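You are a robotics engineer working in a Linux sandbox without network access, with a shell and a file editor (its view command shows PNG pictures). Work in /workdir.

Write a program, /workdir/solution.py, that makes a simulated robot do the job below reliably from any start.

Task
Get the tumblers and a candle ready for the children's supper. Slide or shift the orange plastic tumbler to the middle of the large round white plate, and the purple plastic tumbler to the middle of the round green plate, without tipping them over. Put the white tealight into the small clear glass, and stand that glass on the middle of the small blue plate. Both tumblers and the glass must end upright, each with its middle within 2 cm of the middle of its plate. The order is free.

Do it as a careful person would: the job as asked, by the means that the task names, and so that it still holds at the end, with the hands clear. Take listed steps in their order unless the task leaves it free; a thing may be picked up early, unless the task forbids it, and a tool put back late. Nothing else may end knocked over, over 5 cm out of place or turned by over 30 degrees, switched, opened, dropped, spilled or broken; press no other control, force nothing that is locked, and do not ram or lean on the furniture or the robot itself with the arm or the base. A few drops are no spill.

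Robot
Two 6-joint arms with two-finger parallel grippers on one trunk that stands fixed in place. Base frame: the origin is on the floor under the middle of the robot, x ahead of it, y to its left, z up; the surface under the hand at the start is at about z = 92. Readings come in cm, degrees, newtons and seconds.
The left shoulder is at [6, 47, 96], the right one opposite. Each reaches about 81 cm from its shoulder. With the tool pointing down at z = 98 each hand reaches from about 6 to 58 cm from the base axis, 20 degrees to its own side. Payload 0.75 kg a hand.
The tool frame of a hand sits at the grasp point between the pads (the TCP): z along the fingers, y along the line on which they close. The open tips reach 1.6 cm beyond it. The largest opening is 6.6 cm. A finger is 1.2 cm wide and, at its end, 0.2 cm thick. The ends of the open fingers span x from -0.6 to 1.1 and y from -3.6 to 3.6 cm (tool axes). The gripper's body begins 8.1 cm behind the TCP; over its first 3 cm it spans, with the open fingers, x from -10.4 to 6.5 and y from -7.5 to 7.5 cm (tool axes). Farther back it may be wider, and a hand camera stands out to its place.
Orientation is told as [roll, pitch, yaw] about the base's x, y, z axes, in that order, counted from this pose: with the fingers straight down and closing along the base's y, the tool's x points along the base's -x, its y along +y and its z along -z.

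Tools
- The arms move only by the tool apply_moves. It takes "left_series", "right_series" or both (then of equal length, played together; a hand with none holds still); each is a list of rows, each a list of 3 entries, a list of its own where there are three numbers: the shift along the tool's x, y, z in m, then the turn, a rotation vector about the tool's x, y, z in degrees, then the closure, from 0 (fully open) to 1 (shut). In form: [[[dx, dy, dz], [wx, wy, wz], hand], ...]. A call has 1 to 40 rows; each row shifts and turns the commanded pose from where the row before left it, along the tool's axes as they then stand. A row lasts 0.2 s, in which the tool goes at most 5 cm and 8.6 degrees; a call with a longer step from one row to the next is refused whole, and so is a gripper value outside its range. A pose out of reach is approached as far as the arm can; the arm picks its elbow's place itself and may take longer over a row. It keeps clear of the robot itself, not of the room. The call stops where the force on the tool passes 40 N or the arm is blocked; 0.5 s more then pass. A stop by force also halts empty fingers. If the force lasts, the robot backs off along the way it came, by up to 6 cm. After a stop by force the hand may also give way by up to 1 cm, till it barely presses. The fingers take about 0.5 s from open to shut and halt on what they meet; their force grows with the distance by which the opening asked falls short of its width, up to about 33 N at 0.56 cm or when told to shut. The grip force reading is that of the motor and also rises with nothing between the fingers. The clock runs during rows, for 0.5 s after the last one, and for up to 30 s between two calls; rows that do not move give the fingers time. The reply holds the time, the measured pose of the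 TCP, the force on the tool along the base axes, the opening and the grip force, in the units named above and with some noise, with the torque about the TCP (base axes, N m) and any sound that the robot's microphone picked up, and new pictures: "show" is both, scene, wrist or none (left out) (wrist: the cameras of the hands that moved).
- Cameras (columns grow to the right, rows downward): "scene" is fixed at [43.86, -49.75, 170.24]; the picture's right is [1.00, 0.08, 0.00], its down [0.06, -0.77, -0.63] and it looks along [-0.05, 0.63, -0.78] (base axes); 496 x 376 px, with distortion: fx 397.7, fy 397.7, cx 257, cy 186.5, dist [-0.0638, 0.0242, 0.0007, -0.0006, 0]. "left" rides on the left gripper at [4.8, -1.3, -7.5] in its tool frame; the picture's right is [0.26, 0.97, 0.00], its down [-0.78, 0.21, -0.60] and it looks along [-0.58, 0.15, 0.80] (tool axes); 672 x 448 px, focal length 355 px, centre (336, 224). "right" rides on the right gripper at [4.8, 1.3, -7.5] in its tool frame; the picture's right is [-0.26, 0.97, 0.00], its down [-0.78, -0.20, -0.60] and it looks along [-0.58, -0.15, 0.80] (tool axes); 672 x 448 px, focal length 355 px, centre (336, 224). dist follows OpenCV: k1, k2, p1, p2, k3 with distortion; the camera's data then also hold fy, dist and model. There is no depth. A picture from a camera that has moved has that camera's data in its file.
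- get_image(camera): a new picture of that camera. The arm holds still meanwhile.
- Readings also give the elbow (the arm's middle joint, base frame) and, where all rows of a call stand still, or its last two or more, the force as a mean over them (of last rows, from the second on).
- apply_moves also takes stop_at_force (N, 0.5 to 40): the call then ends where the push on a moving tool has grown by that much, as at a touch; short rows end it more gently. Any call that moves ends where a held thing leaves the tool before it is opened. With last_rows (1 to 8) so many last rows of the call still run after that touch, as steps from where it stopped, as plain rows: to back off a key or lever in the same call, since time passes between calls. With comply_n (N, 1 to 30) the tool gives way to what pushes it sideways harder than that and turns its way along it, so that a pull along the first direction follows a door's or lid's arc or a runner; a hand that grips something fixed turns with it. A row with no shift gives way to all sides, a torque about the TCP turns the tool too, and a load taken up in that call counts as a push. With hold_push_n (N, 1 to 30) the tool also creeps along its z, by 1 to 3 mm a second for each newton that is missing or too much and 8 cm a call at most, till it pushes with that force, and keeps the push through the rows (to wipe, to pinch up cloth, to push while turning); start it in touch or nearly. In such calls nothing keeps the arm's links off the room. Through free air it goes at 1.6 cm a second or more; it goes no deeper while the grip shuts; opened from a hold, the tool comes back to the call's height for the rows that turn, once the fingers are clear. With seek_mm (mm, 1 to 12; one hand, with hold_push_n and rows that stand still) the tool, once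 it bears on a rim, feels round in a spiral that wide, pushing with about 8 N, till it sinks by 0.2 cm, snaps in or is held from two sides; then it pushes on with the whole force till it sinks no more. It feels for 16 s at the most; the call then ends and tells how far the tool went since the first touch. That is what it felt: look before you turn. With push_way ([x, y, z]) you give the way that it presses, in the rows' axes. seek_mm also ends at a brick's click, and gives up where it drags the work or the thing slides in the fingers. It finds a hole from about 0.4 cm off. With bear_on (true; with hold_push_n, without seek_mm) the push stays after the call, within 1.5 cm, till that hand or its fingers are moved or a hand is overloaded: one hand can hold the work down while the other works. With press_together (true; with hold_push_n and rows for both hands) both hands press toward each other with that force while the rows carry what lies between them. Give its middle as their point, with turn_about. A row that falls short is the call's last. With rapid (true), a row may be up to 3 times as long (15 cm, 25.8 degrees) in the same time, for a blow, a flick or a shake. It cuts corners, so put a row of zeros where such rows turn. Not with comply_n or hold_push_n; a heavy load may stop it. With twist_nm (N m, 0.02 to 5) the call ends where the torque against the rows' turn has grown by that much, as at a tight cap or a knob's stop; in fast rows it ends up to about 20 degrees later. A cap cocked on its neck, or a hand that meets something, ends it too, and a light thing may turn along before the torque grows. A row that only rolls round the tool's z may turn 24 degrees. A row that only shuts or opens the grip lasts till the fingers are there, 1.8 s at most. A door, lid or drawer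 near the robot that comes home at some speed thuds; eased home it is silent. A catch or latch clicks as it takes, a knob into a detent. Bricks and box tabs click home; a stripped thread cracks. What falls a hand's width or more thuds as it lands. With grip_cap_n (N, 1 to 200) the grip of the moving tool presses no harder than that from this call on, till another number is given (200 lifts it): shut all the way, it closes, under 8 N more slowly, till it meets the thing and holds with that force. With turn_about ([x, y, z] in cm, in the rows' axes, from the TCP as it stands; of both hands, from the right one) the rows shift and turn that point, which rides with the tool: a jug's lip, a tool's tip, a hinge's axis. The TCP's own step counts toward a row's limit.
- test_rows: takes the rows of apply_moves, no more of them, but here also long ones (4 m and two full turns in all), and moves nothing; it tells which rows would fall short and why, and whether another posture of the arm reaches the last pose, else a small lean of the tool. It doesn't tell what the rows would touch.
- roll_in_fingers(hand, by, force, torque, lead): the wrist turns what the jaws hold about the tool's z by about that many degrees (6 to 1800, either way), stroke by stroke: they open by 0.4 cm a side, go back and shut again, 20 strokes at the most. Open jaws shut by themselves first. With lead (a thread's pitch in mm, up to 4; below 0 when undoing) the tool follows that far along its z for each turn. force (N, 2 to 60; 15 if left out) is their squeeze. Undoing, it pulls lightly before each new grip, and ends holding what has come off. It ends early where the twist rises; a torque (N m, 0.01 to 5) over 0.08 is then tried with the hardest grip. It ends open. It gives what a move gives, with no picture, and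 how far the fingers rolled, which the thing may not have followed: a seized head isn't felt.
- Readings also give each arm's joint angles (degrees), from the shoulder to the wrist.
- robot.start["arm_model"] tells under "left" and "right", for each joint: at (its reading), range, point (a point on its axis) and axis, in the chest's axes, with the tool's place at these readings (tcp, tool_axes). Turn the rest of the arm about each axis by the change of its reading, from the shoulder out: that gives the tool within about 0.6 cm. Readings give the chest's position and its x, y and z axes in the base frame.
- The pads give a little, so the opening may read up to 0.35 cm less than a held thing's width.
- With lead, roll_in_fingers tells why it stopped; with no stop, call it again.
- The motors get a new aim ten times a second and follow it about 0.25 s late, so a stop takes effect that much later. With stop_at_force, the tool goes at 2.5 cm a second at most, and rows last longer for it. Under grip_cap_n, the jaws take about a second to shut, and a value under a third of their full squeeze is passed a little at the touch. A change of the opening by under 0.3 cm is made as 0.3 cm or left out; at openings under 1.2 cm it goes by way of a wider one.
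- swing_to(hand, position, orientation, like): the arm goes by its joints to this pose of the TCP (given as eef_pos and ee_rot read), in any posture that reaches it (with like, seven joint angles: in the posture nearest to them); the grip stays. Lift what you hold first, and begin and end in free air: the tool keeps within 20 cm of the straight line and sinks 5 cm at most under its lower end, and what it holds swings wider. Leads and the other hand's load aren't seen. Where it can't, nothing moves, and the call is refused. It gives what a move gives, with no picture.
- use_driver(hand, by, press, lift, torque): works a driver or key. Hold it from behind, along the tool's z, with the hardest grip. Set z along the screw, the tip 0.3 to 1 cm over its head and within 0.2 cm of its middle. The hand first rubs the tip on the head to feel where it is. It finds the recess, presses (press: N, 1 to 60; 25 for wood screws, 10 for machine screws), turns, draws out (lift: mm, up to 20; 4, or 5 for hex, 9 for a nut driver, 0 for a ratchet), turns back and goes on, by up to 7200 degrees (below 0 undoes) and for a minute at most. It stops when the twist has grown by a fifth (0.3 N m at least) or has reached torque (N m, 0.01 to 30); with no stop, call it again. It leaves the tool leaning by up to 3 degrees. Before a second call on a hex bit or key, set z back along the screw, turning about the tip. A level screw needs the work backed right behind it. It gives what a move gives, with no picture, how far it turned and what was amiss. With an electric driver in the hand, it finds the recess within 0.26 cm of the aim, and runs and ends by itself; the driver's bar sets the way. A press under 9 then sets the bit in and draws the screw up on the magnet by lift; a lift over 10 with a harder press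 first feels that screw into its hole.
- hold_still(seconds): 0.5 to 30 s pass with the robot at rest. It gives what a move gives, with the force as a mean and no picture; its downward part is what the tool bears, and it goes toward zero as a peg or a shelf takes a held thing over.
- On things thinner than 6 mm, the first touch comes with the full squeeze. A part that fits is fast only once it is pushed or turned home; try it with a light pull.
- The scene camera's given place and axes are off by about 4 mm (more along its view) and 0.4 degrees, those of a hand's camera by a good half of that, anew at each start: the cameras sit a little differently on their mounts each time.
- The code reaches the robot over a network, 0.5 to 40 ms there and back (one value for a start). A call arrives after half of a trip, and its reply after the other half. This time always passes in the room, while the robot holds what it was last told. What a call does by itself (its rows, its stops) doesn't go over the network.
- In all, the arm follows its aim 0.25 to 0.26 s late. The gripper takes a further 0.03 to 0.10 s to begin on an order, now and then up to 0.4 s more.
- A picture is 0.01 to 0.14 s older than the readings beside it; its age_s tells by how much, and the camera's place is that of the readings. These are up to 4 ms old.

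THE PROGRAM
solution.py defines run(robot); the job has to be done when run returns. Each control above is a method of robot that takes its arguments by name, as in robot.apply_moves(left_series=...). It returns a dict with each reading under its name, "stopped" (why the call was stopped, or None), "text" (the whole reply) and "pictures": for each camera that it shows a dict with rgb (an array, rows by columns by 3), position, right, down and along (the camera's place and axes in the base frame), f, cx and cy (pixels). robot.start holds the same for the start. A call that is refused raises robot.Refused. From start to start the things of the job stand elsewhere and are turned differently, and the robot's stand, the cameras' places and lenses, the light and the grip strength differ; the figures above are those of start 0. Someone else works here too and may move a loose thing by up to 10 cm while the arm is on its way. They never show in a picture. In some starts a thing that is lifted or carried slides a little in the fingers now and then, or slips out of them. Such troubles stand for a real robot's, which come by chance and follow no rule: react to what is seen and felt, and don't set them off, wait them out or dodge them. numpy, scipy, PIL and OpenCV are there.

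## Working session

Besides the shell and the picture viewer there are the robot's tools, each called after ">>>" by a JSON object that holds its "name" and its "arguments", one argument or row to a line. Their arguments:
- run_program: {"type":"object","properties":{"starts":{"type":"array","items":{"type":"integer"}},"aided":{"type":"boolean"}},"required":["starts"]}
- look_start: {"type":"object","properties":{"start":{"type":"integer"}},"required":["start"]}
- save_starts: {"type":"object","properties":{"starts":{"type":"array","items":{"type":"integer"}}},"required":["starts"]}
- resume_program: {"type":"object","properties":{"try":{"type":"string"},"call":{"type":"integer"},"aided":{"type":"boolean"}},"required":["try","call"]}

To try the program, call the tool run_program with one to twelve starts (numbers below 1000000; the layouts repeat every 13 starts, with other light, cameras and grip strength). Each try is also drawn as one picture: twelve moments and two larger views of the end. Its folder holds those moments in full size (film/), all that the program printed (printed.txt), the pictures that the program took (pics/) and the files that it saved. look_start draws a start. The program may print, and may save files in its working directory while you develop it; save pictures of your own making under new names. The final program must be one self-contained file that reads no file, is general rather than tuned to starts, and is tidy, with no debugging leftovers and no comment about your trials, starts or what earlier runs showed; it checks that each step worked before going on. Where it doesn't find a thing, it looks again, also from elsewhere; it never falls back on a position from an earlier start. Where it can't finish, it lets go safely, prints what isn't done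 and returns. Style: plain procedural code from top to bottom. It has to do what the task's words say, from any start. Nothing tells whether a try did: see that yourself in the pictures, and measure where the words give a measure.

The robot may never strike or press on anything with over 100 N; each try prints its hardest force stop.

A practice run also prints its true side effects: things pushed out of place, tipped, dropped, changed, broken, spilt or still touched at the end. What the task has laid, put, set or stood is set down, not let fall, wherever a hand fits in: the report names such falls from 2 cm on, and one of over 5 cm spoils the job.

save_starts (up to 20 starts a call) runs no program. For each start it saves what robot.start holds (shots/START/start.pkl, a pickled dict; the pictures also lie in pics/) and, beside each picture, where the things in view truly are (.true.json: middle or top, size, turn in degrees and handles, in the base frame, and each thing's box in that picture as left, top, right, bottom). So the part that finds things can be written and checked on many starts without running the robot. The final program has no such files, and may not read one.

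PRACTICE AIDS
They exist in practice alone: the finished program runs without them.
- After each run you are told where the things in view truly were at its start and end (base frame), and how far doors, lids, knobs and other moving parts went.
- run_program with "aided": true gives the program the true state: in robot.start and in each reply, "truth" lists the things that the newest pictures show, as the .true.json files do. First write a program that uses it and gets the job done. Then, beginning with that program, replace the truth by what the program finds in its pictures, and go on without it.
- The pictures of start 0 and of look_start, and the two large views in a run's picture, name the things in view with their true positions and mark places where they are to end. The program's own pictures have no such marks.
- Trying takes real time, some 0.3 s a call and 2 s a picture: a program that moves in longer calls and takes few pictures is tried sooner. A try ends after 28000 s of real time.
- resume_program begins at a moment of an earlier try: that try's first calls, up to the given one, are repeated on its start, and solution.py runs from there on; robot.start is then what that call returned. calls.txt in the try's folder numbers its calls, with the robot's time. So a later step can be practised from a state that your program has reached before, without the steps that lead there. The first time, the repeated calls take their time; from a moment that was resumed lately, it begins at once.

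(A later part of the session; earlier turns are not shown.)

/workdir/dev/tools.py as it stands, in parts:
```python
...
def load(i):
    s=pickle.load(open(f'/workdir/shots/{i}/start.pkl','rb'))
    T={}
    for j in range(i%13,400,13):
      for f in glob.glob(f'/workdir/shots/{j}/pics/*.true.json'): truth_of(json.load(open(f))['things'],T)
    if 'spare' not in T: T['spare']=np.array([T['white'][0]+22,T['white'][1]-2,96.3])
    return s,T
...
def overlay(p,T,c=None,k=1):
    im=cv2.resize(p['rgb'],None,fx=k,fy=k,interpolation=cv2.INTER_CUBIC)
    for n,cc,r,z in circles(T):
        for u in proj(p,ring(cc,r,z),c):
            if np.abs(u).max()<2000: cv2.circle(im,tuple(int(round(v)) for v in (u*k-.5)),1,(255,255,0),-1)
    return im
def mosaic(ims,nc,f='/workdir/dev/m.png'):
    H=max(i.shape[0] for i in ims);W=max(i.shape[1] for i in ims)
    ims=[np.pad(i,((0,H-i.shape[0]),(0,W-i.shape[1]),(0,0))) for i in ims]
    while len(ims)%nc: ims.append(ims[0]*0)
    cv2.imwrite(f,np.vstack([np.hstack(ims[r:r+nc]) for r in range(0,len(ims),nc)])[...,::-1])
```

View /workdir/dev/m.png

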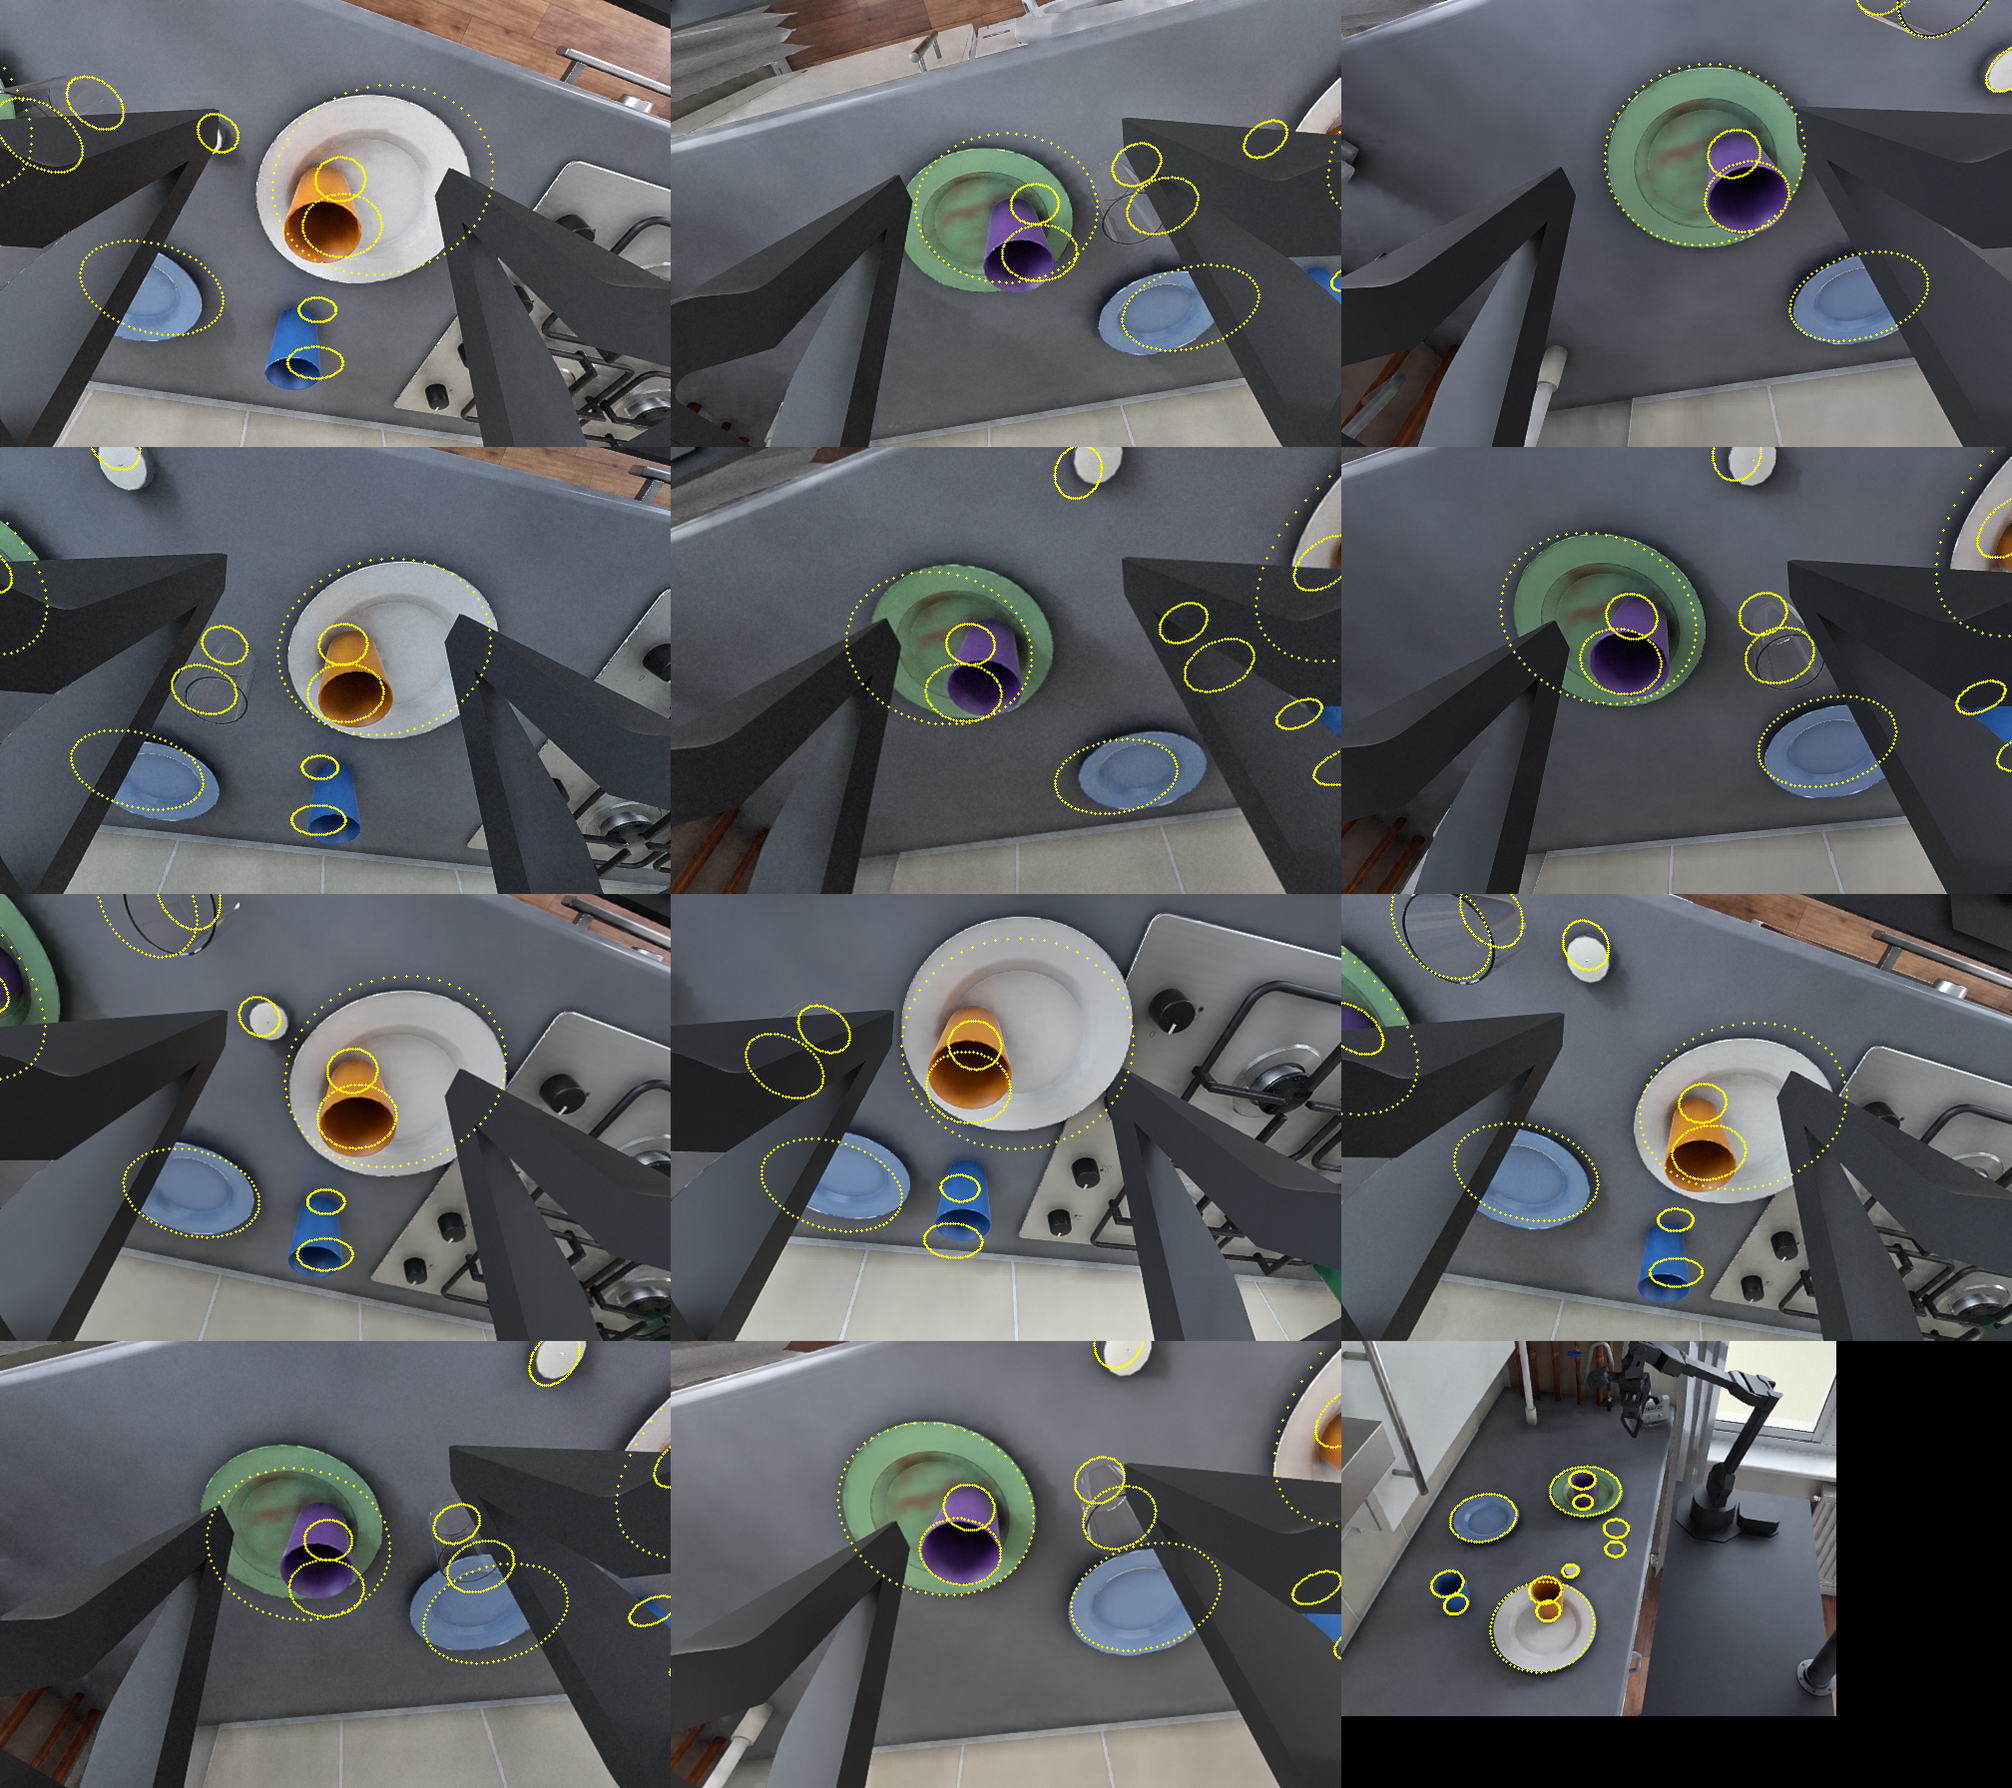

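```bash
cd /workdir; cat > dev/kin.py <<'EOF'
import numpy as np
from scipy.spatial.transform import Rotation as Rot
R0=np.diag([-1.,1,-1])
A,B,C=30.594,30.0,19.97
SH={'left':np.array([6,47,96.]),'right':np.array([6,-47,96.])}
def rz(a):
    c,s=np.cos(np.radians(a)),np.sin(np.radians(a)); return np.array([[c,-s,0],[s,c,0],[0,0,1]])
def ry(a):
    c,s=np.cos(np.radians(a)),np.sin(np.radians(a)); return np.array([[c,0,s],[0,1,0],[-s,0,c]])
def pose(r,h):
    return np.array(r[h+'_eef_pos'],float), Rot.from_euler('xyz',r[h+'_ee_rot'],degrees=True).as_matrix()@R0
def fk(h,q):
    U=rz(q[0])@ry(q[1]);F=U@ry(q[2]);R=F@rz(q[3])@ry(q[4])@rz(q[5])
    return SH[h]+A*U[:,2]+B*F[:,2]+C*R[:,2],R
def ik(h,p,R):
    w=p-C*R[:,2]-SH[h]
    c=(w@w-A*A-B*B)/(2*A*B)
    if c>1: return None
    b=np.arccos(c)
    az=np.degrees(np.arctan2(w[1],w[0]));up=np.degrees(np.arctan2(np.hypot(w[0],w[1]),w[2])-np.arctan2(B*np.sin(b),A+B*c))
    M=(rz(az)@ry(up+np.degrees(b))).T@R
    q4=np.degrees(np.arctan2(M[1,2],M[0,2]));q4=(q4+90)%180-90
    N=rz(-q4)@M
    return np.array([az,up,np.degrees(b),q4,np.degrees(np.arctan2(N[0,2],N[2,2])),np.degrees(np.arctan2(N[1,0],N[1,1]))])
def attitude(az,lean,spin=0):
    return rz(az)@ry(180-lean)@rz(spin)
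EOF
cd dev; python3 -c "
from kin import *
import pickle
L=pickle.load(open('../runs/002_start0/log.pkl','rb'))
for r in L:
  if 'left_eef_pos' in r:
    print(*[str(np.round(ik(h,*pose(r,h)),1))+str(r[h+'_joint angles']) for h in SH])
print(L[-1].keys())
"
```

```text
[-49.7  22.5  38.7   0.  119.4 -49.5][49.7, 11.2, 0.0, 50.1, 0.0, 119.3, 49.4] [ 5.970e+01  3.000e+01  2.750e+01 -1.000e-01  1.232e+02  5.970e+01][59.7, 19.0, 0.0, 38.4, 0.0, 123.4, 59.6]
[-49.7  22.4  38.9  -0.  119.3 -49.4][49.7, 11.2, 0.0, 50.1, 0.1, 119.3, 49.4] [ 5.970e+01  3.000e+01  2.750e+01 -1.000e-01  1.232e+02  5.970e+01][59.7, 19.0, 0.0, 38.4, 0.0, 123.4, 59.7]
[-49.7  22.4  39.   -0.  119.2 -49.4][49.7, 11.2, 0.0, 50.1, 0.1, 119.3, 49.4] [5.970e+01 3.010e+01 2.730e+01 1.000e-01 1.233e+02 5.970e+01][59.7, 19.0, 0.0, 38.4, 0.1, 123.4, 59.7]
[-4.970e+01  2.240e+01  3.890e+01 -1.000e-01  1.193e+02 -4.940e+01][49.7, 11.2, 0.0, 50.1, 0.1, 119.3, 49.4] [ 59.7  30.   27.5   0.  123.2  59.7][59.7, 18.9, 0.0, 38.5, 0.1, 123.4, 59.7]
[-4.970e+01  2.240e+01  3.900e+01 -1.000e-01  1.193e+02 -4.940e+01][49.7, 11.2, 0.0, 50.2, 0.1, 119.3, 49.4] [5.970e+01 3.000e+01 2.750e+01 1.000e-01 1.232e+02 5.970e+01][59.7, 18.9, 0.0, 38.5, 0.1, 123.4, 59.7]
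[-4.970e+01  2.240e+01  3.900e+01 -1.000e-01  1.192e+02 -4.940e+01][49.7, 11.2, 0.0, 50.2, 0.1, 119.3, 49.4] [5.970e+01 3.010e+01 2.740e+01 1.000e-01 1.232e+02 5.970e+01][59.7, 18.9, 0.0, 38.6, 0.1, 123.2, 59.7]
[-4.970e+01  2.240e+01  3.890e+01 -1.000e-01  1.193e+02 -4.940e+01][49.7, 11.2, 0.0, 50.2, 0.2, 119.3, 49.4] [5.970e+01 3.010e+01 2.740e+01 1.000e-01 1.232e+02 5.970e+01][59.7, 18.9, 0.0, 38.5, 0.1, 123.2, 59.7]
[-49.7  22.4  39.   -0.  119.2 -49.4][49.7, 11.2, 0.0, 50.1, 0.1, 119.3, 49.4] [5.970e+01 3.010e+01 2.740e+01 1.000e-01 1.232e+02 5.970e+01][59.7, 18.9, 0.0, 38.5, 0.1, 123.3, 59.7]
[-49.6  22.4  39.   -0.2 119.2 -49.4][49.7, 11.2, 0.0, 50.1, 0.2, 119.3, 49.4] [5.970e+01 3.010e+01 2.740e+01 1.000e-01 1.232e+02 5.970e+01][59.7, 18.9, 0.0, 38.5, 0.1, 123.3, 59.7]
[-49.6  22.4  38.9  -0.2 119.3 -49.4][49.6, 11.2, 0.0, 50.1, 0.2, 119.3, 49.4] [5.560e+01 3.460e+01 2.070e+01 1.000e-01 1.244e+02 5.570e+01][55.6, 23.5, 0.0, 31.7, 0.1, 124.6, 55.6]
[-49.6  22.4  38.8  -0.2 119.3 -49.4][49.6, 11.2, 0.0, 50.1, 0.2, 119.3, 49.4] [5.460e+01 3.730e+01 1.610e+01 1.000e-01 1.264e+02 5.470e+01][54.6, 26.0, 0.0, 27.3, 0.1, 126.3, 54.7]
[-49.6  22.4  38.8  -0.2 119.3 -49.4][49.6, 11.2, 0.0, 50.0, 0.2, 119.3, 49.4] [5.030e+01 2.500e+01 3.860e+01 1.000e-01 1.178e+02 5.040e+01][50.3, 13.8, 0.0, 49.8, 0.1, 117.8, 50.4]
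[-49.6  22.5  38.7  -0.2 119.4 -49.4][49.6, 11.2, 0.0, 50.0, 0.2, 119.3, 49.4] [5.010e+01 1.970e+01 5.780e+01 1.000e-01 1.036e+02 5.010e+01][50.1, 8.5, 0.0, 69.0, 0.2, 103.7, 50.2]
[-49.6  22.5  38.7  -0.2 119.4 -49.4][49.6, 11.2, 0.0, 50.0, 0.2, 119.3, 49.4] [ 50.1  22.6  40.4   0.  116.7  50.2][50.0, 11.4, 0.0, 51.5, 0.1, 116.8, 50.1]
[-49.6  22.5  38.7  -0.2 119.4 -49.4][49.6, 11.2, 0.0, 50.0, 0.2, 119.3, 49.4] [ 54.3  36.2  18.4   0.  125.   54.3][54.2, 25.1, 0.0, 29.3, 0.1, 125.2, 54.3]
[-49.6  22.5  38.7  -0.2 119.4 -49.4][49.6, 11.2, 0.0, 49.9, 0.3, 119.3, 49.4] [6.010e+01 2.840e+01 3.340e+01 1.000e-01 1.193e+02 6.010e+01][60.0, 17.3, 0.0, 44.5, 0.1, 119.4, 60.0]
[-5.530e+01  3.540e+01  1.900e+01  1.000e-01  1.252e+02 -5.490e+01][55.3, 24.2, 0.0, 30.1, -0.1, 125.2, 54.9] [ 60.2  28.1  34.1   0.  118.8  60.1][60.2, 16.9, 0.0, 45.2, 0.1, 118.8, 60.1]
[-5.53e+01  3.53e+01  1.92e+01  1.00e-01  1.25e+02 -5.49e+01][55.3, 24.2, 0.0, 30.0, -0.1, 125.2, 54.9] [ 61.2  21.   43.9   0.  115.7  61.1][61.2, 9.8, 0.0, 55.1, 0.1, 115.8, 61.1]
[-5.530e+01  3.540e+01  1.890e+01  1.000e-01  1.251e+02 -5.500e+01][55.3, 24.3, 0.0, 29.9, -0.1, 125.3, 55.0] [ 6.150e+01  2.080e+01  4.420e+01  1.000e-01  1.158e+02 -8.300e+00][61.5, 9.6, 0.0, 55.3, 0.1, 115.9, -8.4]
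[-5.540e+01  3.550e+01  1.880e+01  1.000e-01  1.252e+02 -5.500e+01][55.3, 24.3, 0.0, 29.9, -0.1, 125.3, 55.0] [ 47.7  -5.1  87.1  35.3  62.7 -48.9][47.6, -16.3, 0.0, 98.3, 35.4, 62.8, -49.0]
[-55.3  35.6  18.7   0.  125.2  34.4][55.4, 24.4, 0.0, 29.8, -0.1, 125.4, -34.4] [ 47.6  -5.2  87.5  35.8  62.5 -49.1][47.6, -16.4, 0.0, 98.6, 35.7, 62.6, -49.1]
[-5.540e+01  3.610e+01  1.840e+01  1.000e-01  1.256e+02 -9.900e+00][55.4, 24.9, 0.0, 29.6, -0.1, 125.6, 9.9] [ 47.5  -5.2  87.5  35.8  62.5 -49.1][47.5, -16.4, 0.0, 98.7, 35.7, 62.5, -49.1]
dict_keys(['stopped', 'text', 'taken', 'truth', 'pictures'])
```

```bash
cd /workdir; cat > solution.py <<'EOF'
import os, sys, pickle, time
sys.path.insert(0,'/workdir/dev')
from kin import *
np.set_printoptions(suppress=True,precision=2,linewidth=200)
def run(robot):
    log=[robot.start]
    cmd={h:ik(h,*pose(robot.start,h)) for h in SH}
    grip={'left':0,'right':0}
    T={t['name']:np.array(t.get('centre',t.get('top'))) for t in robot.start['truth']}
    def go(h,q,show=None,still=0,n0=1):
        q0=cmd[h]
        for n in range(n0,100):
            P=[fk(h,q0+(q-q0)*i/n) for i in range(n+1)]
            rows=[[list(a[1].T@(b[0]-a[0])/100),list(Rot.from_matrix(a[1].T@b[1]).as_rotvec(degrees=True)),grip[h]] for a,b in zip(P,P[1:])]
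            if max(np.linalg.norm(r[0]) for r in rows)<.03 and max(np.linalg.norm(r[1]) for r in rows)<8: break
        rows+=[[[0,0,0],[0,0,0],grip[h]]]*still
        while rows:
            kw={'show':show} if show and len(rows)<=40 else {}
            r=robot.apply_moves(**{h+'_series':rows[:40]},**kw); rows=rows[40:]
        cmd[h]=q
        pm,Rm=pose(r,h); qm=ik(h,pm,Rm)
        print(h,'q',q,'dq',q-q0,'err',(qm-q+180)%360-180,pm-fk(h,q)[0],r['stopped'],r['time'],min(p[0][2] for p in P).round(1))
        r['cmd']=dict(cmd);r['hand']=h; log.append(r)
        return r
    def to(h,p,daz,lean,spin,**kw):
        p=np.array(p,float);d=p-SH[h]
        q=ik(h,p,attitude(np.degrees(np.arctan2(d[1],d[0]))+daz,lean,spin))
        if q is None or q[4]>120 or abs(q[5])>172: print('skip',p,lean,q); return
        return go(h,q,**kw)
    to('left',[30,40,118],0,10,0)
    h='right'
    to(h,[30,-20,115],0,10,0,show='wrist',still=2)
    # friction
    for d in ([1,1,1,1,1,1],[.2]*6,[.2]*6,[0]*6,[-.3]*6,[-.3]*6,[-.3]*6,[-.3]*6,[-.3]*6,[-.3]*6,[-.3]*6,[0]*6,[3]*6,[0]*6,[-3]*6,[0]*6):
        go(h,cmd[h]+np.array(d))
    for p,daz,lean,spin in [([24,-28,116],0,5,0),([24,-28,116],0,5,60),([30,-10,116],0,15,0),([36,-16,108],0,10,0),([36,-16,108],0,10,-60),([30,-10,108],0,10,0),([25,-20,108],0,-10,0),([34,-22,112],0,30,0),([34,-22,112],0,30,90),([40,-22,112],10,30,140),([42,-22,112],15,30,180),([45,-12,110],15,35,180),([45,-12,120],15,50,180),([55,-10,115],15,50,180),([62,-9,110],15,55,180),([60,-9,108],20,55,180),([50,-20,120],15,65,180),([45,-25,125],15,55,180),([45,0,120],15,55,180),([42,-29,110],15,25,180),([35,-10,112],15,25,180)]:
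        to(h,p,daz,lean,spin,show='wrist',still=1)
    to(h,[28,-42,118],15,25,180)
    h='left'
    for p,daz,lean,spin in [([26,20,116],0,5,0),([26,20,116],0,5,-60),([30,8,116],0,15,0),([36,12,108],0,10,0),([36,12,108],0,10,60),([30,0,108],0,15,0),([34,22,112],0,30,0),([34,22,112],0,30,-90),([40,15,112],-10,30,-140),([42,12,112],-15,30,180),([45,5,110],-15,35,180),([45,5,120],-15,50,180),([55,10,115],-15,50,180),([60,5,110],-15,55,180),([50,20,120],-15,65,180),([45,15,125],-15,55,180),([42,-8,115],-15,55,180)]:
        to(h,p,daz,lean,spin,show='wrist',still=1)
    pickle.dump(log,open('log.pkl','wb'))
EOF
```

```text
(no output)
```

>>> {"name": "run_program", "arguments": {
  "starts": [3,16],
  "aided": true
}}

```text
start 3: the program ran to its end; ended at 96 s after 57 calls; force stops 0; side effects: none; picture: runs/003_start3/film.png
truly, at the start (base frame, cm): orange beaker middle [42.0, 10.2, 96.8], turned -90.0 degrees; purple beaker middle [42.0, -26.0, 96.8], turned -90.0 degrees; tealight middle [29.9, -12.9, 92.7], turned 6.0 degrees; juice glass middle [45.5, -12.4, 96.0], turned -38.0 degrees; side plate4 top [65.9, -6.9, 92.5], turned -14.0 degrees; gas hob front left knob middle [35.5, 46.5, 94.0], turned to 0.0 degrees (shut 0.0, open 160.0); gas hob back left knob middle [47.2, 46.5, 94.0], turned to 0.0 degrees (shut 0.0, open 160.0); green plate middle [42.0, -29.3, 93.1], turned -90.0 degrees; gas hob back right knob middle [58.8, 46.5, 94.0], turned to 0.0 degrees (shut 0.0, open 160.0); dinner plate middle [42.0, 14.7, 93.1], turned -90.0 degrees; side plate middle [65.9, -6.9, 93.1], turned -14.0 degrees
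truly, at the end (base frame, cm): orange beaker middle [42.0, 10.2, 96.8], turned -90.0 degrees; plate5 top [42.0, 14.7, 92.5], turned -90.0 degrees; purple beaker middle [42.0, -26.0, 96.8], turned -90.0 degrees; tealight middle [29.9, -12.9, 92.7], turned 6.0 degrees; juice glass middle [45.5, -12.4, 96.0], turned -38.0 degrees; side plate4 top [65.9, -6.9, 92.5], turned -14.0 degrees; green plate middle [42.0, -29.3, 93.1], turned -90.0 degrees; dinner plate middle [42.0, 14.7, 93.1], turned -90.0 degrees; side plate middle [65.9, -6.9, 93.1], turned -14.0 degrees; blue beaker middle [64.0, 12.7, 96.3], turned -90.0 degrees; room thermostat middle [28.6, -73.2, 96.8], turned -152.0 degrees; black filling valve middle [44.0, -73.4, 97.0], turned to 0.0 degrees (shut 0.0, open 90.0); right middle socket switch middle [83.0, -3.1, 117.0], turned to -7.0 degrees (shut -7.0, open 7.0); washer dryer wall switch middle [83.0, -16.0, 115.5], turned to 7.0 degrees (shut -7.0, open 7.0); left middle socket switch middle [83.0, -1.3, 117.0], turned to -7.0 degrees (shut -7.0, open 7.0); blue filling valve middle [55.0, -75.4, 113.0], turned to 0.0 degrees (shut 0.0, open 90.0)
truly, parts that move: gas hob front left knob turns from 0 (shut) to 160 (open) degrees: 0 at the start, 0 to 0 on the way, 0 at the end; gas hob back left knob turns from 0 (shut) to 160 (open) degrees: 0 at the start, 0 to 0 on the way, 0 at the end; gas hob back right knob turns from 0 (shut) to 160 (open) degrees: 0 at the start, 0 to 0 on the way, 0 at the end; washer dryer wall switch turns from -7 (shut) to 7 (open) degrees: 7 at the start, 7 to 7 on the way, 7 at the end; right middle socket switch turns from -7 (shut) to 7 (open) degrees: -7 at the start, -7 to -7 on the way, -7 at the end; left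 middle socket switch turns from -7 (shut) to 7 (open) degrees: -7 at the start, -7 to -7 on the way, -7 at the end; washing machine wall switch turns from -7 (shut) to 7 (open) degrees: 7 at the start, 7 to 7 on the way, 7 at the end; blue filling valve turns from 0 (shut) to 90 (open) degrees: 0 at the start, 0 to 0 on the way, 0 at the end
 -0.35] None 67.9 116.0
left q [-49.4   24.91  57.58   0.    87.51   0.  ] dq [  8.99  -0.12  15.3    0.   -10.18   0.  ] err [-0.37  0.61 -1.21  0.81  0.8  -0.09] [ 0.11 -0.15  0.16] None 69.5 108.0
left q [-49.4   24.91  57.58   0.    87.51  60.  ] dq [ 0.  0.  0.  0.  0. 60.] err [-0.24  0.59 -0.27  0.68  0.23 -0.52] [ 0.11 -0.06 -0.33] None 71.8 108.0
left q [-62.95  36.96  39.85   0.    88.19   0.  ] dq [-13.55  12.05 -17.73   0.     0.68 -60.  ] err [-0.04  0.22  0.52  0.75  0.05  0.18] [ 0.16  0.18 -0.52] None 73.8 108.0
left q [-41.76  -4.35  89.01   0.    65.33  -0.  ] dq [ 21.19 -41.31  49.16   0.   -22.85  -0.  ] err [-0.69  1.25 -0.08  0.9   0.04 -0.59] [ 0.15 -0.36 -0.77] None 76.3 108.0
left q [-41.76  -4.35  89.01   0.    65.33 -90.  ] dq [  0.   0.   0.   0.   0. -90.] err [-0.36  1.17  0.1   0.91  0.04 -0.64] [ 0.24 -0.15 -0.84] None 79.5 112.0
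left q [ -40.57   13.43   69.8    -6.83   67.53 -126.34] dq [  1.19  17.78 -19.22  -6.83   2.19 -36.34] err [-0.52 -0.08  0.58  0.95 -0.26 -0.26] [-0.15 -0.02 -0.32] None 81.4 112.0
left q [ -40.55   21.13   59.75   -9.75   70.7  -160.46] dq [  0.02   7.69 -10.04  -2.92   3.18 -34.12] err [-0.41 -0.26  0.66  0.69 -0.32  0.  ] [-0.19 -0.01 -0.21] None 83.2 112.0
left q [ -43.45   33.13   47.78  -11.6    65.97 -159.75] dq [ -2.91  12.01 -11.97  -1.84  -4.73   0.71] err [-0.02  0.21  0.17  0.81  0.63 -0.37] [ 0.03  0.27 -0.49] None 84.5 110.0
left q [ -41.8    28.03   42.83  -17.52   62.09 -158.21] dq [ 1.65 -5.1  -4.94 -5.92 -3.88  1.55] err [-0.15  2.47  0.33  0.47  0.55 -0.09] [ 0.58 -0.57 -2.9 ] None 86.0 110.0
left q [ -32.2    35.05   41.87  -18.25   56.2  -156.54] dq [ 9.6   7.02 -0.97 -0.73 -5.89  1.67] err [-0.37  0.43 -0.82  0.96  1.04 -0.38] [-0.13 -0.14 -0.17] None 87.8 115.0
left q [ -33.27   49.65   29.5   -21.2    49.46 -154.31] dq [ -1.07  14.6  -12.36  -2.95  -6.74   2.23] err [ 0.08  0.53 -0.22  0.96  0.43 -0.47] [ 0.23  0.21 -0.66] None 89.1 110.0
left q [ -23.72    8.54   77.29  -36.07   36.64 -139.61] dq [  9.55 -41.11  47.79 -14.88 -12.82  14.7 ] err [-0.38  1.66 -0.32  0.75  0.49 -0.19] [ 0.41 -0.5  -1.44] None 91.5 110.0
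left q [ -32.4    12.95   56.28  -20.82   59.54 -156.06] dq [ -8.68   4.41 -21.    15.25  22.9  -16.45] err [-0.33 -0.72  1.06  1.04 -0.42 -0.37] [-0.22  0.18 -0.17] None 93.0 120.0
left q [ -51.95   44.27   29.18  -19.87   54.89 -156.56] dq [-19.54  31.32 -27.11   0.95  -4.65  -0.5 ] err [ 0.4   0.95 -0.83  0.34  1.16  0.08] [ 0.46  0.18 -0.79] None 95.8 115.0

start 16: the program ran to its end; ended at 94 s after 57 calls; force stops 0; side effects: none; picture: runs/003_start16/film.png
truly, at the start (base frame, cm): orange beaker middle [42.0, 10.2, 96.8], turned -90.0 degrees; purple beaker middle [42.0, -26.0, 96.8], turned -90.0 degrees; dirty plate top [42.0, -29.3, 92.5], turned -90.0 degrees; tealight middle [29.9, -12.9, 92.7], turned 6.0 degrees; juice glass middle [45.5, -12.4, 96.0], turned -38.0 degrees; side plate4 top [65.9, -6.9, 92.5], turned -14.0 degrees; gas hob front left knob middle [35.5, 46.5, 94.0], turned to 0.0 degrees (shut 0.0, open 160.0); gas hob back left knob middle [47.2, 46.5, 94.0], turned to 0.0 degrees (shut 0.0, open 160.0); green plate middle [42.0, -29.3, 93.1], turned -90.0 degrees; gas hob back right knob middle [58.8, 46.5, 94.0], turned to 0.0 degrees (shut 0.0, open 160.0); dinner plate middle [42.0, 14.7, 93.1], turned -90.0 degrees
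truly, at the end (base frame, cm): orange beaker middle [42.0, 10.2, 96.8], turned -90.0 degrees; plate5 top [42.0, 14.7, 92.5], turned -90.0 degrees; purple beaker middle [42.0, -26.0, 96.8], turned -90.0 degrees; tealight middle [29.9, -12.9, 92.7], turned 6.0 degrees; juice glass middle [45.5, -12.4, 96.0], turned -38.0 degrees; side plate4 top [65.9, -6.9, 92.5], turned -14.0 degrees; green plate middle [42.0, -29.3, 93.1], turned -90.0 degrees; dinner plate middle [42.0, 14.7, 93.1], turned -90.0 degrees; side plate middle [65.9, -6.9, 93.1], turned -14.0 degrees; blue beaker middle [64.0, 12.7, 96.3], turned -90.0 degrees; room thermostat middle [28.6, -73.2, 96.8], turned -152.0 degrees; black filling valve middle [44.0, -73.4, 97.0], turned to 0.0 degrees (shut 0.0, open 90.0); blue filling valve middle [55.0, -75.4, 113.0], turned to 0.0 degrees (shut 0.0, open 90.0)
truly, parts that move: gas hob front left knob turns from 0 (shut) to 160 (open) degrees: 0 at the start, 0 to 0 on the way, 0 at the end; gas hob back left knob turns from 0 (shut) to 160 (open) degrees: 0 at the start, 0 to 0 on the way, 0 at the end; gas hob back right knob turns from 0 (shut) to 160 (open) degrees: 0 at the start, 0 to 0 on the way, 0 at the end; blue filling valve turns from 0 (shut) to 90 (open) degrees: 0 at the start, 0 to 0 on the way, 0 at the end; black filling valve turns from 0 (shut) to 90 (open) degrees: 0 at the start, 0 to 0 on the way, 0 at the end; thermostat minus button slides from 0 (shut) to 2 (open) mm: -0 at the start, -0 to -0 on the way, -0 at the end; gas hob front right knob turns from 0 (shut) to 160 (open) degrees: 0 at the start, 0 to 0 on the way, 0 at the end
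 -0.26] None 66.9 116.0
left q [-49.4   24.91  57.58   0.    87.51   0.  ] dq [  8.99  -0.12  15.3    0.   -10.18   0.  ] err [-0.34  0.61 -0.43  0.71  0.32 -0.06] [ 0.07 -0.12 -0.26] None 68.4 108.0
left q [-49.4   24.91  57.58   0.    87.51  60.  ] dq [ 0.  0.  0.  0.  0. 60.] err [-0.25  0.59 -0.15  0.63  0.2  -0.53] [ 0.08 -0.06 -0.4 ] None 70.7 108.0
left q [-62.95  36.96  39.85   0.    88.19   0.  ] dq [-13.55  12.05 -17.73   0.     0.68 -60.  ] err [ 0.1   0.46 -0.05  0.54  0.38  0.23] [ 0.24  0.15 -0.43] None 72.7 108.0
left q [-41.76  -4.35  89.01   0.    65.33  -0.  ] dq [ 21.19 -41.31  49.16   0.   -22.85  -0.  ] err [-0.49  1.5  -0.32  0.52  0.23 -0.17] [ 0.21 -0.4  -0.8 ] None 75.2 108.0
left q [-41.76  -4.35  89.01   0.    65.33 -90.  ] dq [  0.   0.   0.   0.   0. -90.] err [-0.32  1.23  0.02  0.88  0.06 -0.36] [ 0.28 -0.16 -0.83] None 78.3 112.0
left q [ -40.57   13.43   69.8    -6.83   67.53 -126.34] dq [  1.19  17.78 -19.22  -6.83   2.19 -36.34] err [-0.31 -0.02  0.18  0.67  0.26  0.08] [-0.13  0.06 -0.18] None 80.2 112.0
left q [ -40.55   21.13   59.75   -9.75   70.7  -160.46] dq [  0.02   7.69 -10.04  -2.92   3.18 -34.12] err [-0.3  -0.02  0.24  0.71  0.06 -0.11] [-0.09  0.03 -0.2 ] None 81.9 112.0
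left q [ -43.45   33.13   47.78  -11.6    65.97 -159.75] dq [ -2.91  12.01 -11.97  -1.84  -4.73   0.71] err [-0.07 -0.15  0.35  0.97  0.64 -0.59] [-0.06  0.36 -0.28] None 83.2 110.0
left q [ -41.8    28.03   42.83  -17.52   62.09 -158.21] dq [ 1.65 -5.1  -4.94 -5.92 -3.88  1.55] err [-0.52  2.61 -0.4   1.12  0.93 -0.38] [ 0.45 -0.72 -2.64] None 84.8 110.0
left q [ -32.2    35.05   41.87  -18.25   56.2  -156.54] dq [ 9.6   7.02 -0.97 -0.73 -5.89  1.67] err [-0.21 -0.07 -0.33  0.65  0.61 -0.24] [-0.16  0.01  0.12] None 86.5 115.0
left q [ -33.27   49.65   29.5   -21.2    49.46 -154.31] dq [ -1.07  14.6  -12.36  -2.95  -6.74   2.23] err [ 0.32  0.15 -0.07  0.45  1.19  0.11] [ 0.06  0.43 -0.47] None 87.8 110.0
left q [ -23.72    8.54   77.29  -36.07   36.64 -139.61] dq [  9.55 -41.11  47.79 -14.88 -12.82  14.7 ] err [-0.44  1.87 -0.86  1.16  0.54 -0.83] [ 0.54 -0.55 -1.26] None 90.1 110.0
left q [ -32.4    12.95   56.28  -20.82   59.54 -156.06] dq [ -8.68   4.41 -21.    15.25  22.9  -16.45] err [-0.34 -0.09  0.2   1.04 -0.18 -0.61] [-0.    0.01 -0.13] None 91.6 120.0
left q [ -51.95   44.27   29.18  -19.87   54.89 -156.56] dq [-19.54  31.32 -27.11   0.95  -4.65  -0.5 ] err [ 0.12 -0.44  1.62  0.35 -0.03  0.32] [ 0.05  0.31 -0.77] None 94.3 115.0
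```

```bash
cd /workdir; cut -d' ' -f1- runs/003_start3/printed.txt | sed 's/  */ /g' | head -42; cd dev;  python3 -c "
from tools import *
L=pickle.load(open('../runs/003_start3/log.pkl','rb'))
s,T=load(3)
ims=[overlay(r['pictures'][r['hand']],T) for r in L[1:] if r.get('pictures')]
print(len(ims))
mosaic([cv2.resize(i,None,fx=.7,fy=.7,interpolation=cv2.INTER_AREA) for i in ims[:24]],4)
"
```

```text
left q [-16.26 -11.5 78.57 0. 102.93 -0. ] dq [-16.14 -5.2 5.6 0. -10.8 0.12] err [-0.17 1.07 -0.47 0.33 0.6 -0.05] [ 0.27 -0.04 -0.25] None 1.3 118.0
right q [48.37 7.2 66.72 0. 96.09 -0. ] dq [ -1.49 -16.41 29.44 0.11 -23.6 -49.81] err [ 0.13 0.92 -0.3 0.05 0.19 0.3 ] [ 0.12 0.29 -0.42] None 3.6 115.0
right q [49.37 8.2 67.72 1. 97.09 1. ] dq [1. 1. 1. 1. 1. 1.] err [-0.52 -0.03 -0.24 0.06 -0.43 -0.54] [ 0.36 -0.05 0.17] None 4.3 113.8
right q [49.57 8.4 67.92 1.2 97.29 1.2 ] dq [0.2 0.2 0.2 0.2 0.2 0.2] err [-0.15 -0.24 -0.22 -0.11 -0.36 -0.15] [ 0.16 -0.01 0.29] None 5.1 113.5
right q [49.77 8.6 68.12 1.4 97.49 1.4 ] dq [0.2 0.2 0.2 0.2 0.2 0.2] err [-0.21 -0.47 -0.36 -0.32 -0.19 -0.21] [ 0.19 -0.15 0.5 ] None 5.8 113.3
right q [49.77 8.6 68.12 1.4 97.49 1.4 ] dq [0. 0. 0. 0. 0. 0.] err [-0.2 -0.42 -0.38 -0.32 -0.12 -0.2 ] [ 0.18 -0.15 0.48] None 6.5 113.3
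right q [49.47 8.3 67.82 1.1 97.19 1.1 ] dq [-0.3 -0.3 -0.3 -0.3 -0.3 -0.3] err [ 0.05 -0.15 -0.03 -0.02 0.16 0.15] [-0.08 -0.06 0.11] None 7.2 113.3
right q [49.17 8. 67.52 0.8 96.89 0.8 ] dq [-0.3 -0.3 -0.3 -0.3 -0.3 -0.3] err [-0.14 0.18 0.21 0.24 0.5 -0.04] [-0.1 -0.13 -0.25] None 8.0 113.6
right q [48.87 7.7 67.22 0.5 96.59 0.5 ] dq [-0.3 -0.3 -0.3 -0.3 -0.3 -0.3] err [0.11 0.49 0.4 0.13 0.6 0.15] [-0.18 -0.03 -0.56] None 8.7 114.0
right q [48.57 7.4 66.92 0.2 96.29 0.2 ] dq [-0.3 -0.3 -0.3 -0.3 -0.3 -0.3] err [ 0.02 0.76 0.63 0.29 0.41 -0.06] [-0.11 0.05 -0.85] None 9.4 114.4
right q [48.27 7.1 66.62 -0.1 95.99 -0.1 ] dq [-0.3 -0.3 -0.3 -0.3 -0.3 -0.3] err [ 0.19 0.7 0.8 0.12 0.3 -0.04] [-0.15 0.08 -0.91] None 10.2 114.7
right q [47.97 6.8 66.32 -0.4 95.69 -0.4 ] dq [-0.3 -0.3 -0.3 -0.3 -0.3 -0.3] err [ 0.07 0.9 0.49 0.27 0.51 -0.07] [-0.08 0.11 -0.88] None 10.9 115.1
right q [47.67 6.5 66.02 -0.7 95.39 -0.7 ] dq [-0.3 -0.3 -0.3 -0.3 -0.3 -0.3] err [0. 1.01 0.39 0.31 0.6 0.04] [-0.04 0.12 -0.9 ] None 11.6 115.5
right q [47.67 6.5 66.02 -0.7 95.39 -0.7 ] dq [0. 0. 0. 0. 0. 0.] err [ 0.05 0.82 0.4 0.24 0.27 -0.12] [-0.01 0.16 -0.77] None 12.3 115.9
right q [50.67 9.5 69.02 2.3 98.39 2.3 ] dq [3. 3. 3. 3. 3. 3.] err [-0.2 -0.88 -0.16 -0.11 -0.34 -0.24] [ 0.07 -0.18 0.64] None 13.3 112.2
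right q [50.67 9.5 69.02 2.3 98.39 2.3 ] dq [0. 0. 0. 0. 0. 0.] err [-0.13 -0.8 -0.09 -0.11 -0.29 -0.16] [ 0.03 -0.16 0.55] None 14.0 112.2
right q [47.67 6.5 66.02 -0.7 95.39 -0.7 ] dq [-3. -3. -3. -3. -3. -3.] err [ 0.04 0.41 1.26 0.34 0.32 -0.12] [-0.25 -0.06 -1. ] None 14.9 112.2
right q [47.67 6.5 66.02 -0.7 95.39 -0.7 ] dq [0. 0. 0. 0. 0. 0.] err [-0.08 0.34 1.22 0.24 0.23 -0.14] [-0.16 -0.12 -0.93] None 15.6 115.9
right q [ 46.55 -7.52 78.93 0. 103.59 -0. ] dq [ -1.12 -14.01 12.91 0.7 8.2 0.7 ] err [ 0.17 0.12 -0.18 -0.21 -0.23 -0.02] [0.1 0.12 0.05] None 17.2 115.9
right q [ 46.55 -7.52 78.93 0. 103.59 60. ] dq [ 0. 0. 0. 0. 0. 60.] err [-0.25 0.05 -0.02 0.08 -0.09 -0.47] [ 0.1 -0.02 -0.01] None 19.5 116.0
right q [57.03 20.89 48.2 0. 95.91 -0. ] dq [ 10.48 28.41 -30.73 0. -7.68 -60. ] err [ 0.09 -0.51 0.6 -0.18 0.1 0.29] [-0.17 -0.25 0.03] None 22.1 116.0
right q [45.94 18.67 66.21 0. 85.13 -0. ] dq [-11.09 -2.22 18. 0. -10.78 0. ] err [ 0.04 1.16 -0.56 0. 0.5 -0.02] [ 0.14 0.19 -0.58] None 23.6 108.0
right q [ 45.94 18.67 66.21 0. 85.13 -60. ] dq [ 0. 0. 0. 0. 0. -60.] err [-0.02 1.06 -0.18 0.03 0.13 -0.07] [ 0.16 0.16 -0.7 ] None 25.9 108.0
right q [57.03 20.65 63.54 0. 85.81 -0. ] dq [11.09 1.98 -2.67 0. 0.68 60. ] err [-0.05 -0.42 0.3 -0.08 0.12 -0.12] [-0.06 -0.22 0.14] None 28.1 108.0
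right q [ 54.87 12.33 74.27 0. 103.4 0. ] dq [-2.16 -8.31 10.73 0. 17.59 0. ] err [ 0.42 0.76 -0.26 -0.26 -0.19 0.22] [ 0.05 0.34 -0.33] None 29.6 107.8
right q [41.76 -4.35 89.01 0. 65.33 0. ] dq [-13.11 -16.68 14.75 0. -38.07 0. ] err [-0.1 0.58 -0.28 0.24 0.3 -0.31] [ 0.1 0.1 -0.24] None 31.6 108.0
right q [41.76 -4.35 89.01 0. 65.33 90. ] dq [ 0. 0. 0. 0. 0. 90.] err [-0.12 0.48 -0.05 0.25 0.17 -0.51] [ 0.07 0.06 -0.31] None 34.7 112.0
right q [ 33.26 4.77 79.86 7.1 66.18 125.76] dq [-8.5 9.12 -9.16 7.1 0.84 35.76] err [ 0.12 -1. 1.07 0.01 -0.08 -0.37] [-0.49 -0.22 0. ] None 36.7 112.0
right q [ 30.45 8.33 75.88 10.31 67.53 159.13] dq [-2.81 3.56 -3.98 3.22 1.36 33.37] err [-0.14 -0.75 0.75 0.43 0.04 -0.31] [-0.36 -0.18 0.07] None 38.4 112.0
right q [ 37.8 22.1 64.05 12.4 60.93 158.06] dq [ 7.35 13.77 -11.83 2.09 -6.6 -1.06] err [-0.04 -0.65 0.93 -0.07 0.22 0.11] [-0.33 -0.32 -0.12] None 40.0 110.0
right q [ 35.9 16.71 58.75 18.91 57.94 155.83] dq [-1.91 -5.4 -5.3 6.51 -2.99 -2.23] err [ 0.17 0.93 1.21 -0.25 -0.1 0.21] [ 0.16 0.22 -1.76] None 41.5 110.0
right q [ 32.2 35.05 41.87 18.25 56.2 156.54] dq [ -3.7 18.34 -16.88 -0.66 -1.74 0.71] err [-0.22 -0.54 0.69 0.46 0.67 -0.59] [-0.31 -0.27 -0.07] None 43.0 115.0
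right q [ 29.49 47.08 34.05 21.91 47.64 153.26] dq [-2.71 12.03 -7.81 3.66 -8.56 -3.29] err [-0.05 -0.04 -0.26 0.13 1.37 0.47] [-0.29 -0.06 -0.08] None 44.4 110.0
right q [ 28.83 43.32 44.39 31.07 44.69 140.98] dq [ -0.66 -3.76 10.34 9.16 -2.95 -12.27] err [-0.14 2.17 -0.82 0.29 0.9 0.15] [ 0.32 0.19 -2.02] None 45.3 108.0
right q [ 23.72 8.54 77.29 36.07 36.64 139.61] dq [ -5.11 -34.79 32.9 5. -8.06 -1.37] err [-0.4 1.49 -0.6 0.6 0.93 -0.5 ] [ 0.54 0.12 -1. ] None 47.5 108.0
right q [ 21.11 1.79 68.99 22.33 58.56 154.02] dq [ -2.61 -6.75 -8.3 -13.74 21.93 14.41] err [-0.65 0.91 0.68 0.96 0.12 -0.61] [ 0.49 -0.06 -1.14] None 49.0 120.0
right q [ 44.97 34.33 35.81 19.59 58.16 157.36] dq [ 23.86 32.54 -33.18 -2.74 -0.41 3.34] err [-0.18 -0.73 1.17 0.24 0.29 -0.18] [-0.2 -0.35 -0.17] None 51.9 120.0
right q [ 22.67 4.15 82.82 8.4 69.43 159.79] dq [-22.3 -30.18 47.01 -11.18 11.27 2.43] err [-0.52 0.76 -0.3 0.88 -0.05 -0.79] [ 0.32 0.04 -0.29] None 54.8 110.0
right q [ 48.69 17.76 62.71 7.83 75.76 161.45] dq [ 26.02 13.61 -20.11 -0.57 6.33 1.66] err [-0.24 -0.67 0.54 0.09 0.15 -0.21] [-0.11 -0.37 0.17] None 57.1 110.0
right q [ 4.18 -24.71 90.49 9.75 91.07 158.56] dq [-44.51 -42.47 27.77 1.92 15.3 -2.89] err [-1.13 0.27 -0.19 1.11 -0.06 -0.93] [ 0.19 -0.05 0.08] None 60.7 112.0
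left q [-53.47 6.38 65.18 0. 103.44 0. ] dq [-37.21 17.88 -13.39 0. 0.51 0. ] err [-0.62 -0.71 1.26 0.78 -0.24 -0.51] [-0.31 0.26 -0.24] None 63.0 116.0
left q [-53.47 6.38 65.18 0. 103.44 -60. ] dq [ 0. 0. 0. 0. 0. -60.] err [-0.56 0.09 0.18 0.67 0.22 -0.06] [-0.13 -0. -0.15] None 65.4 116.0
39
```

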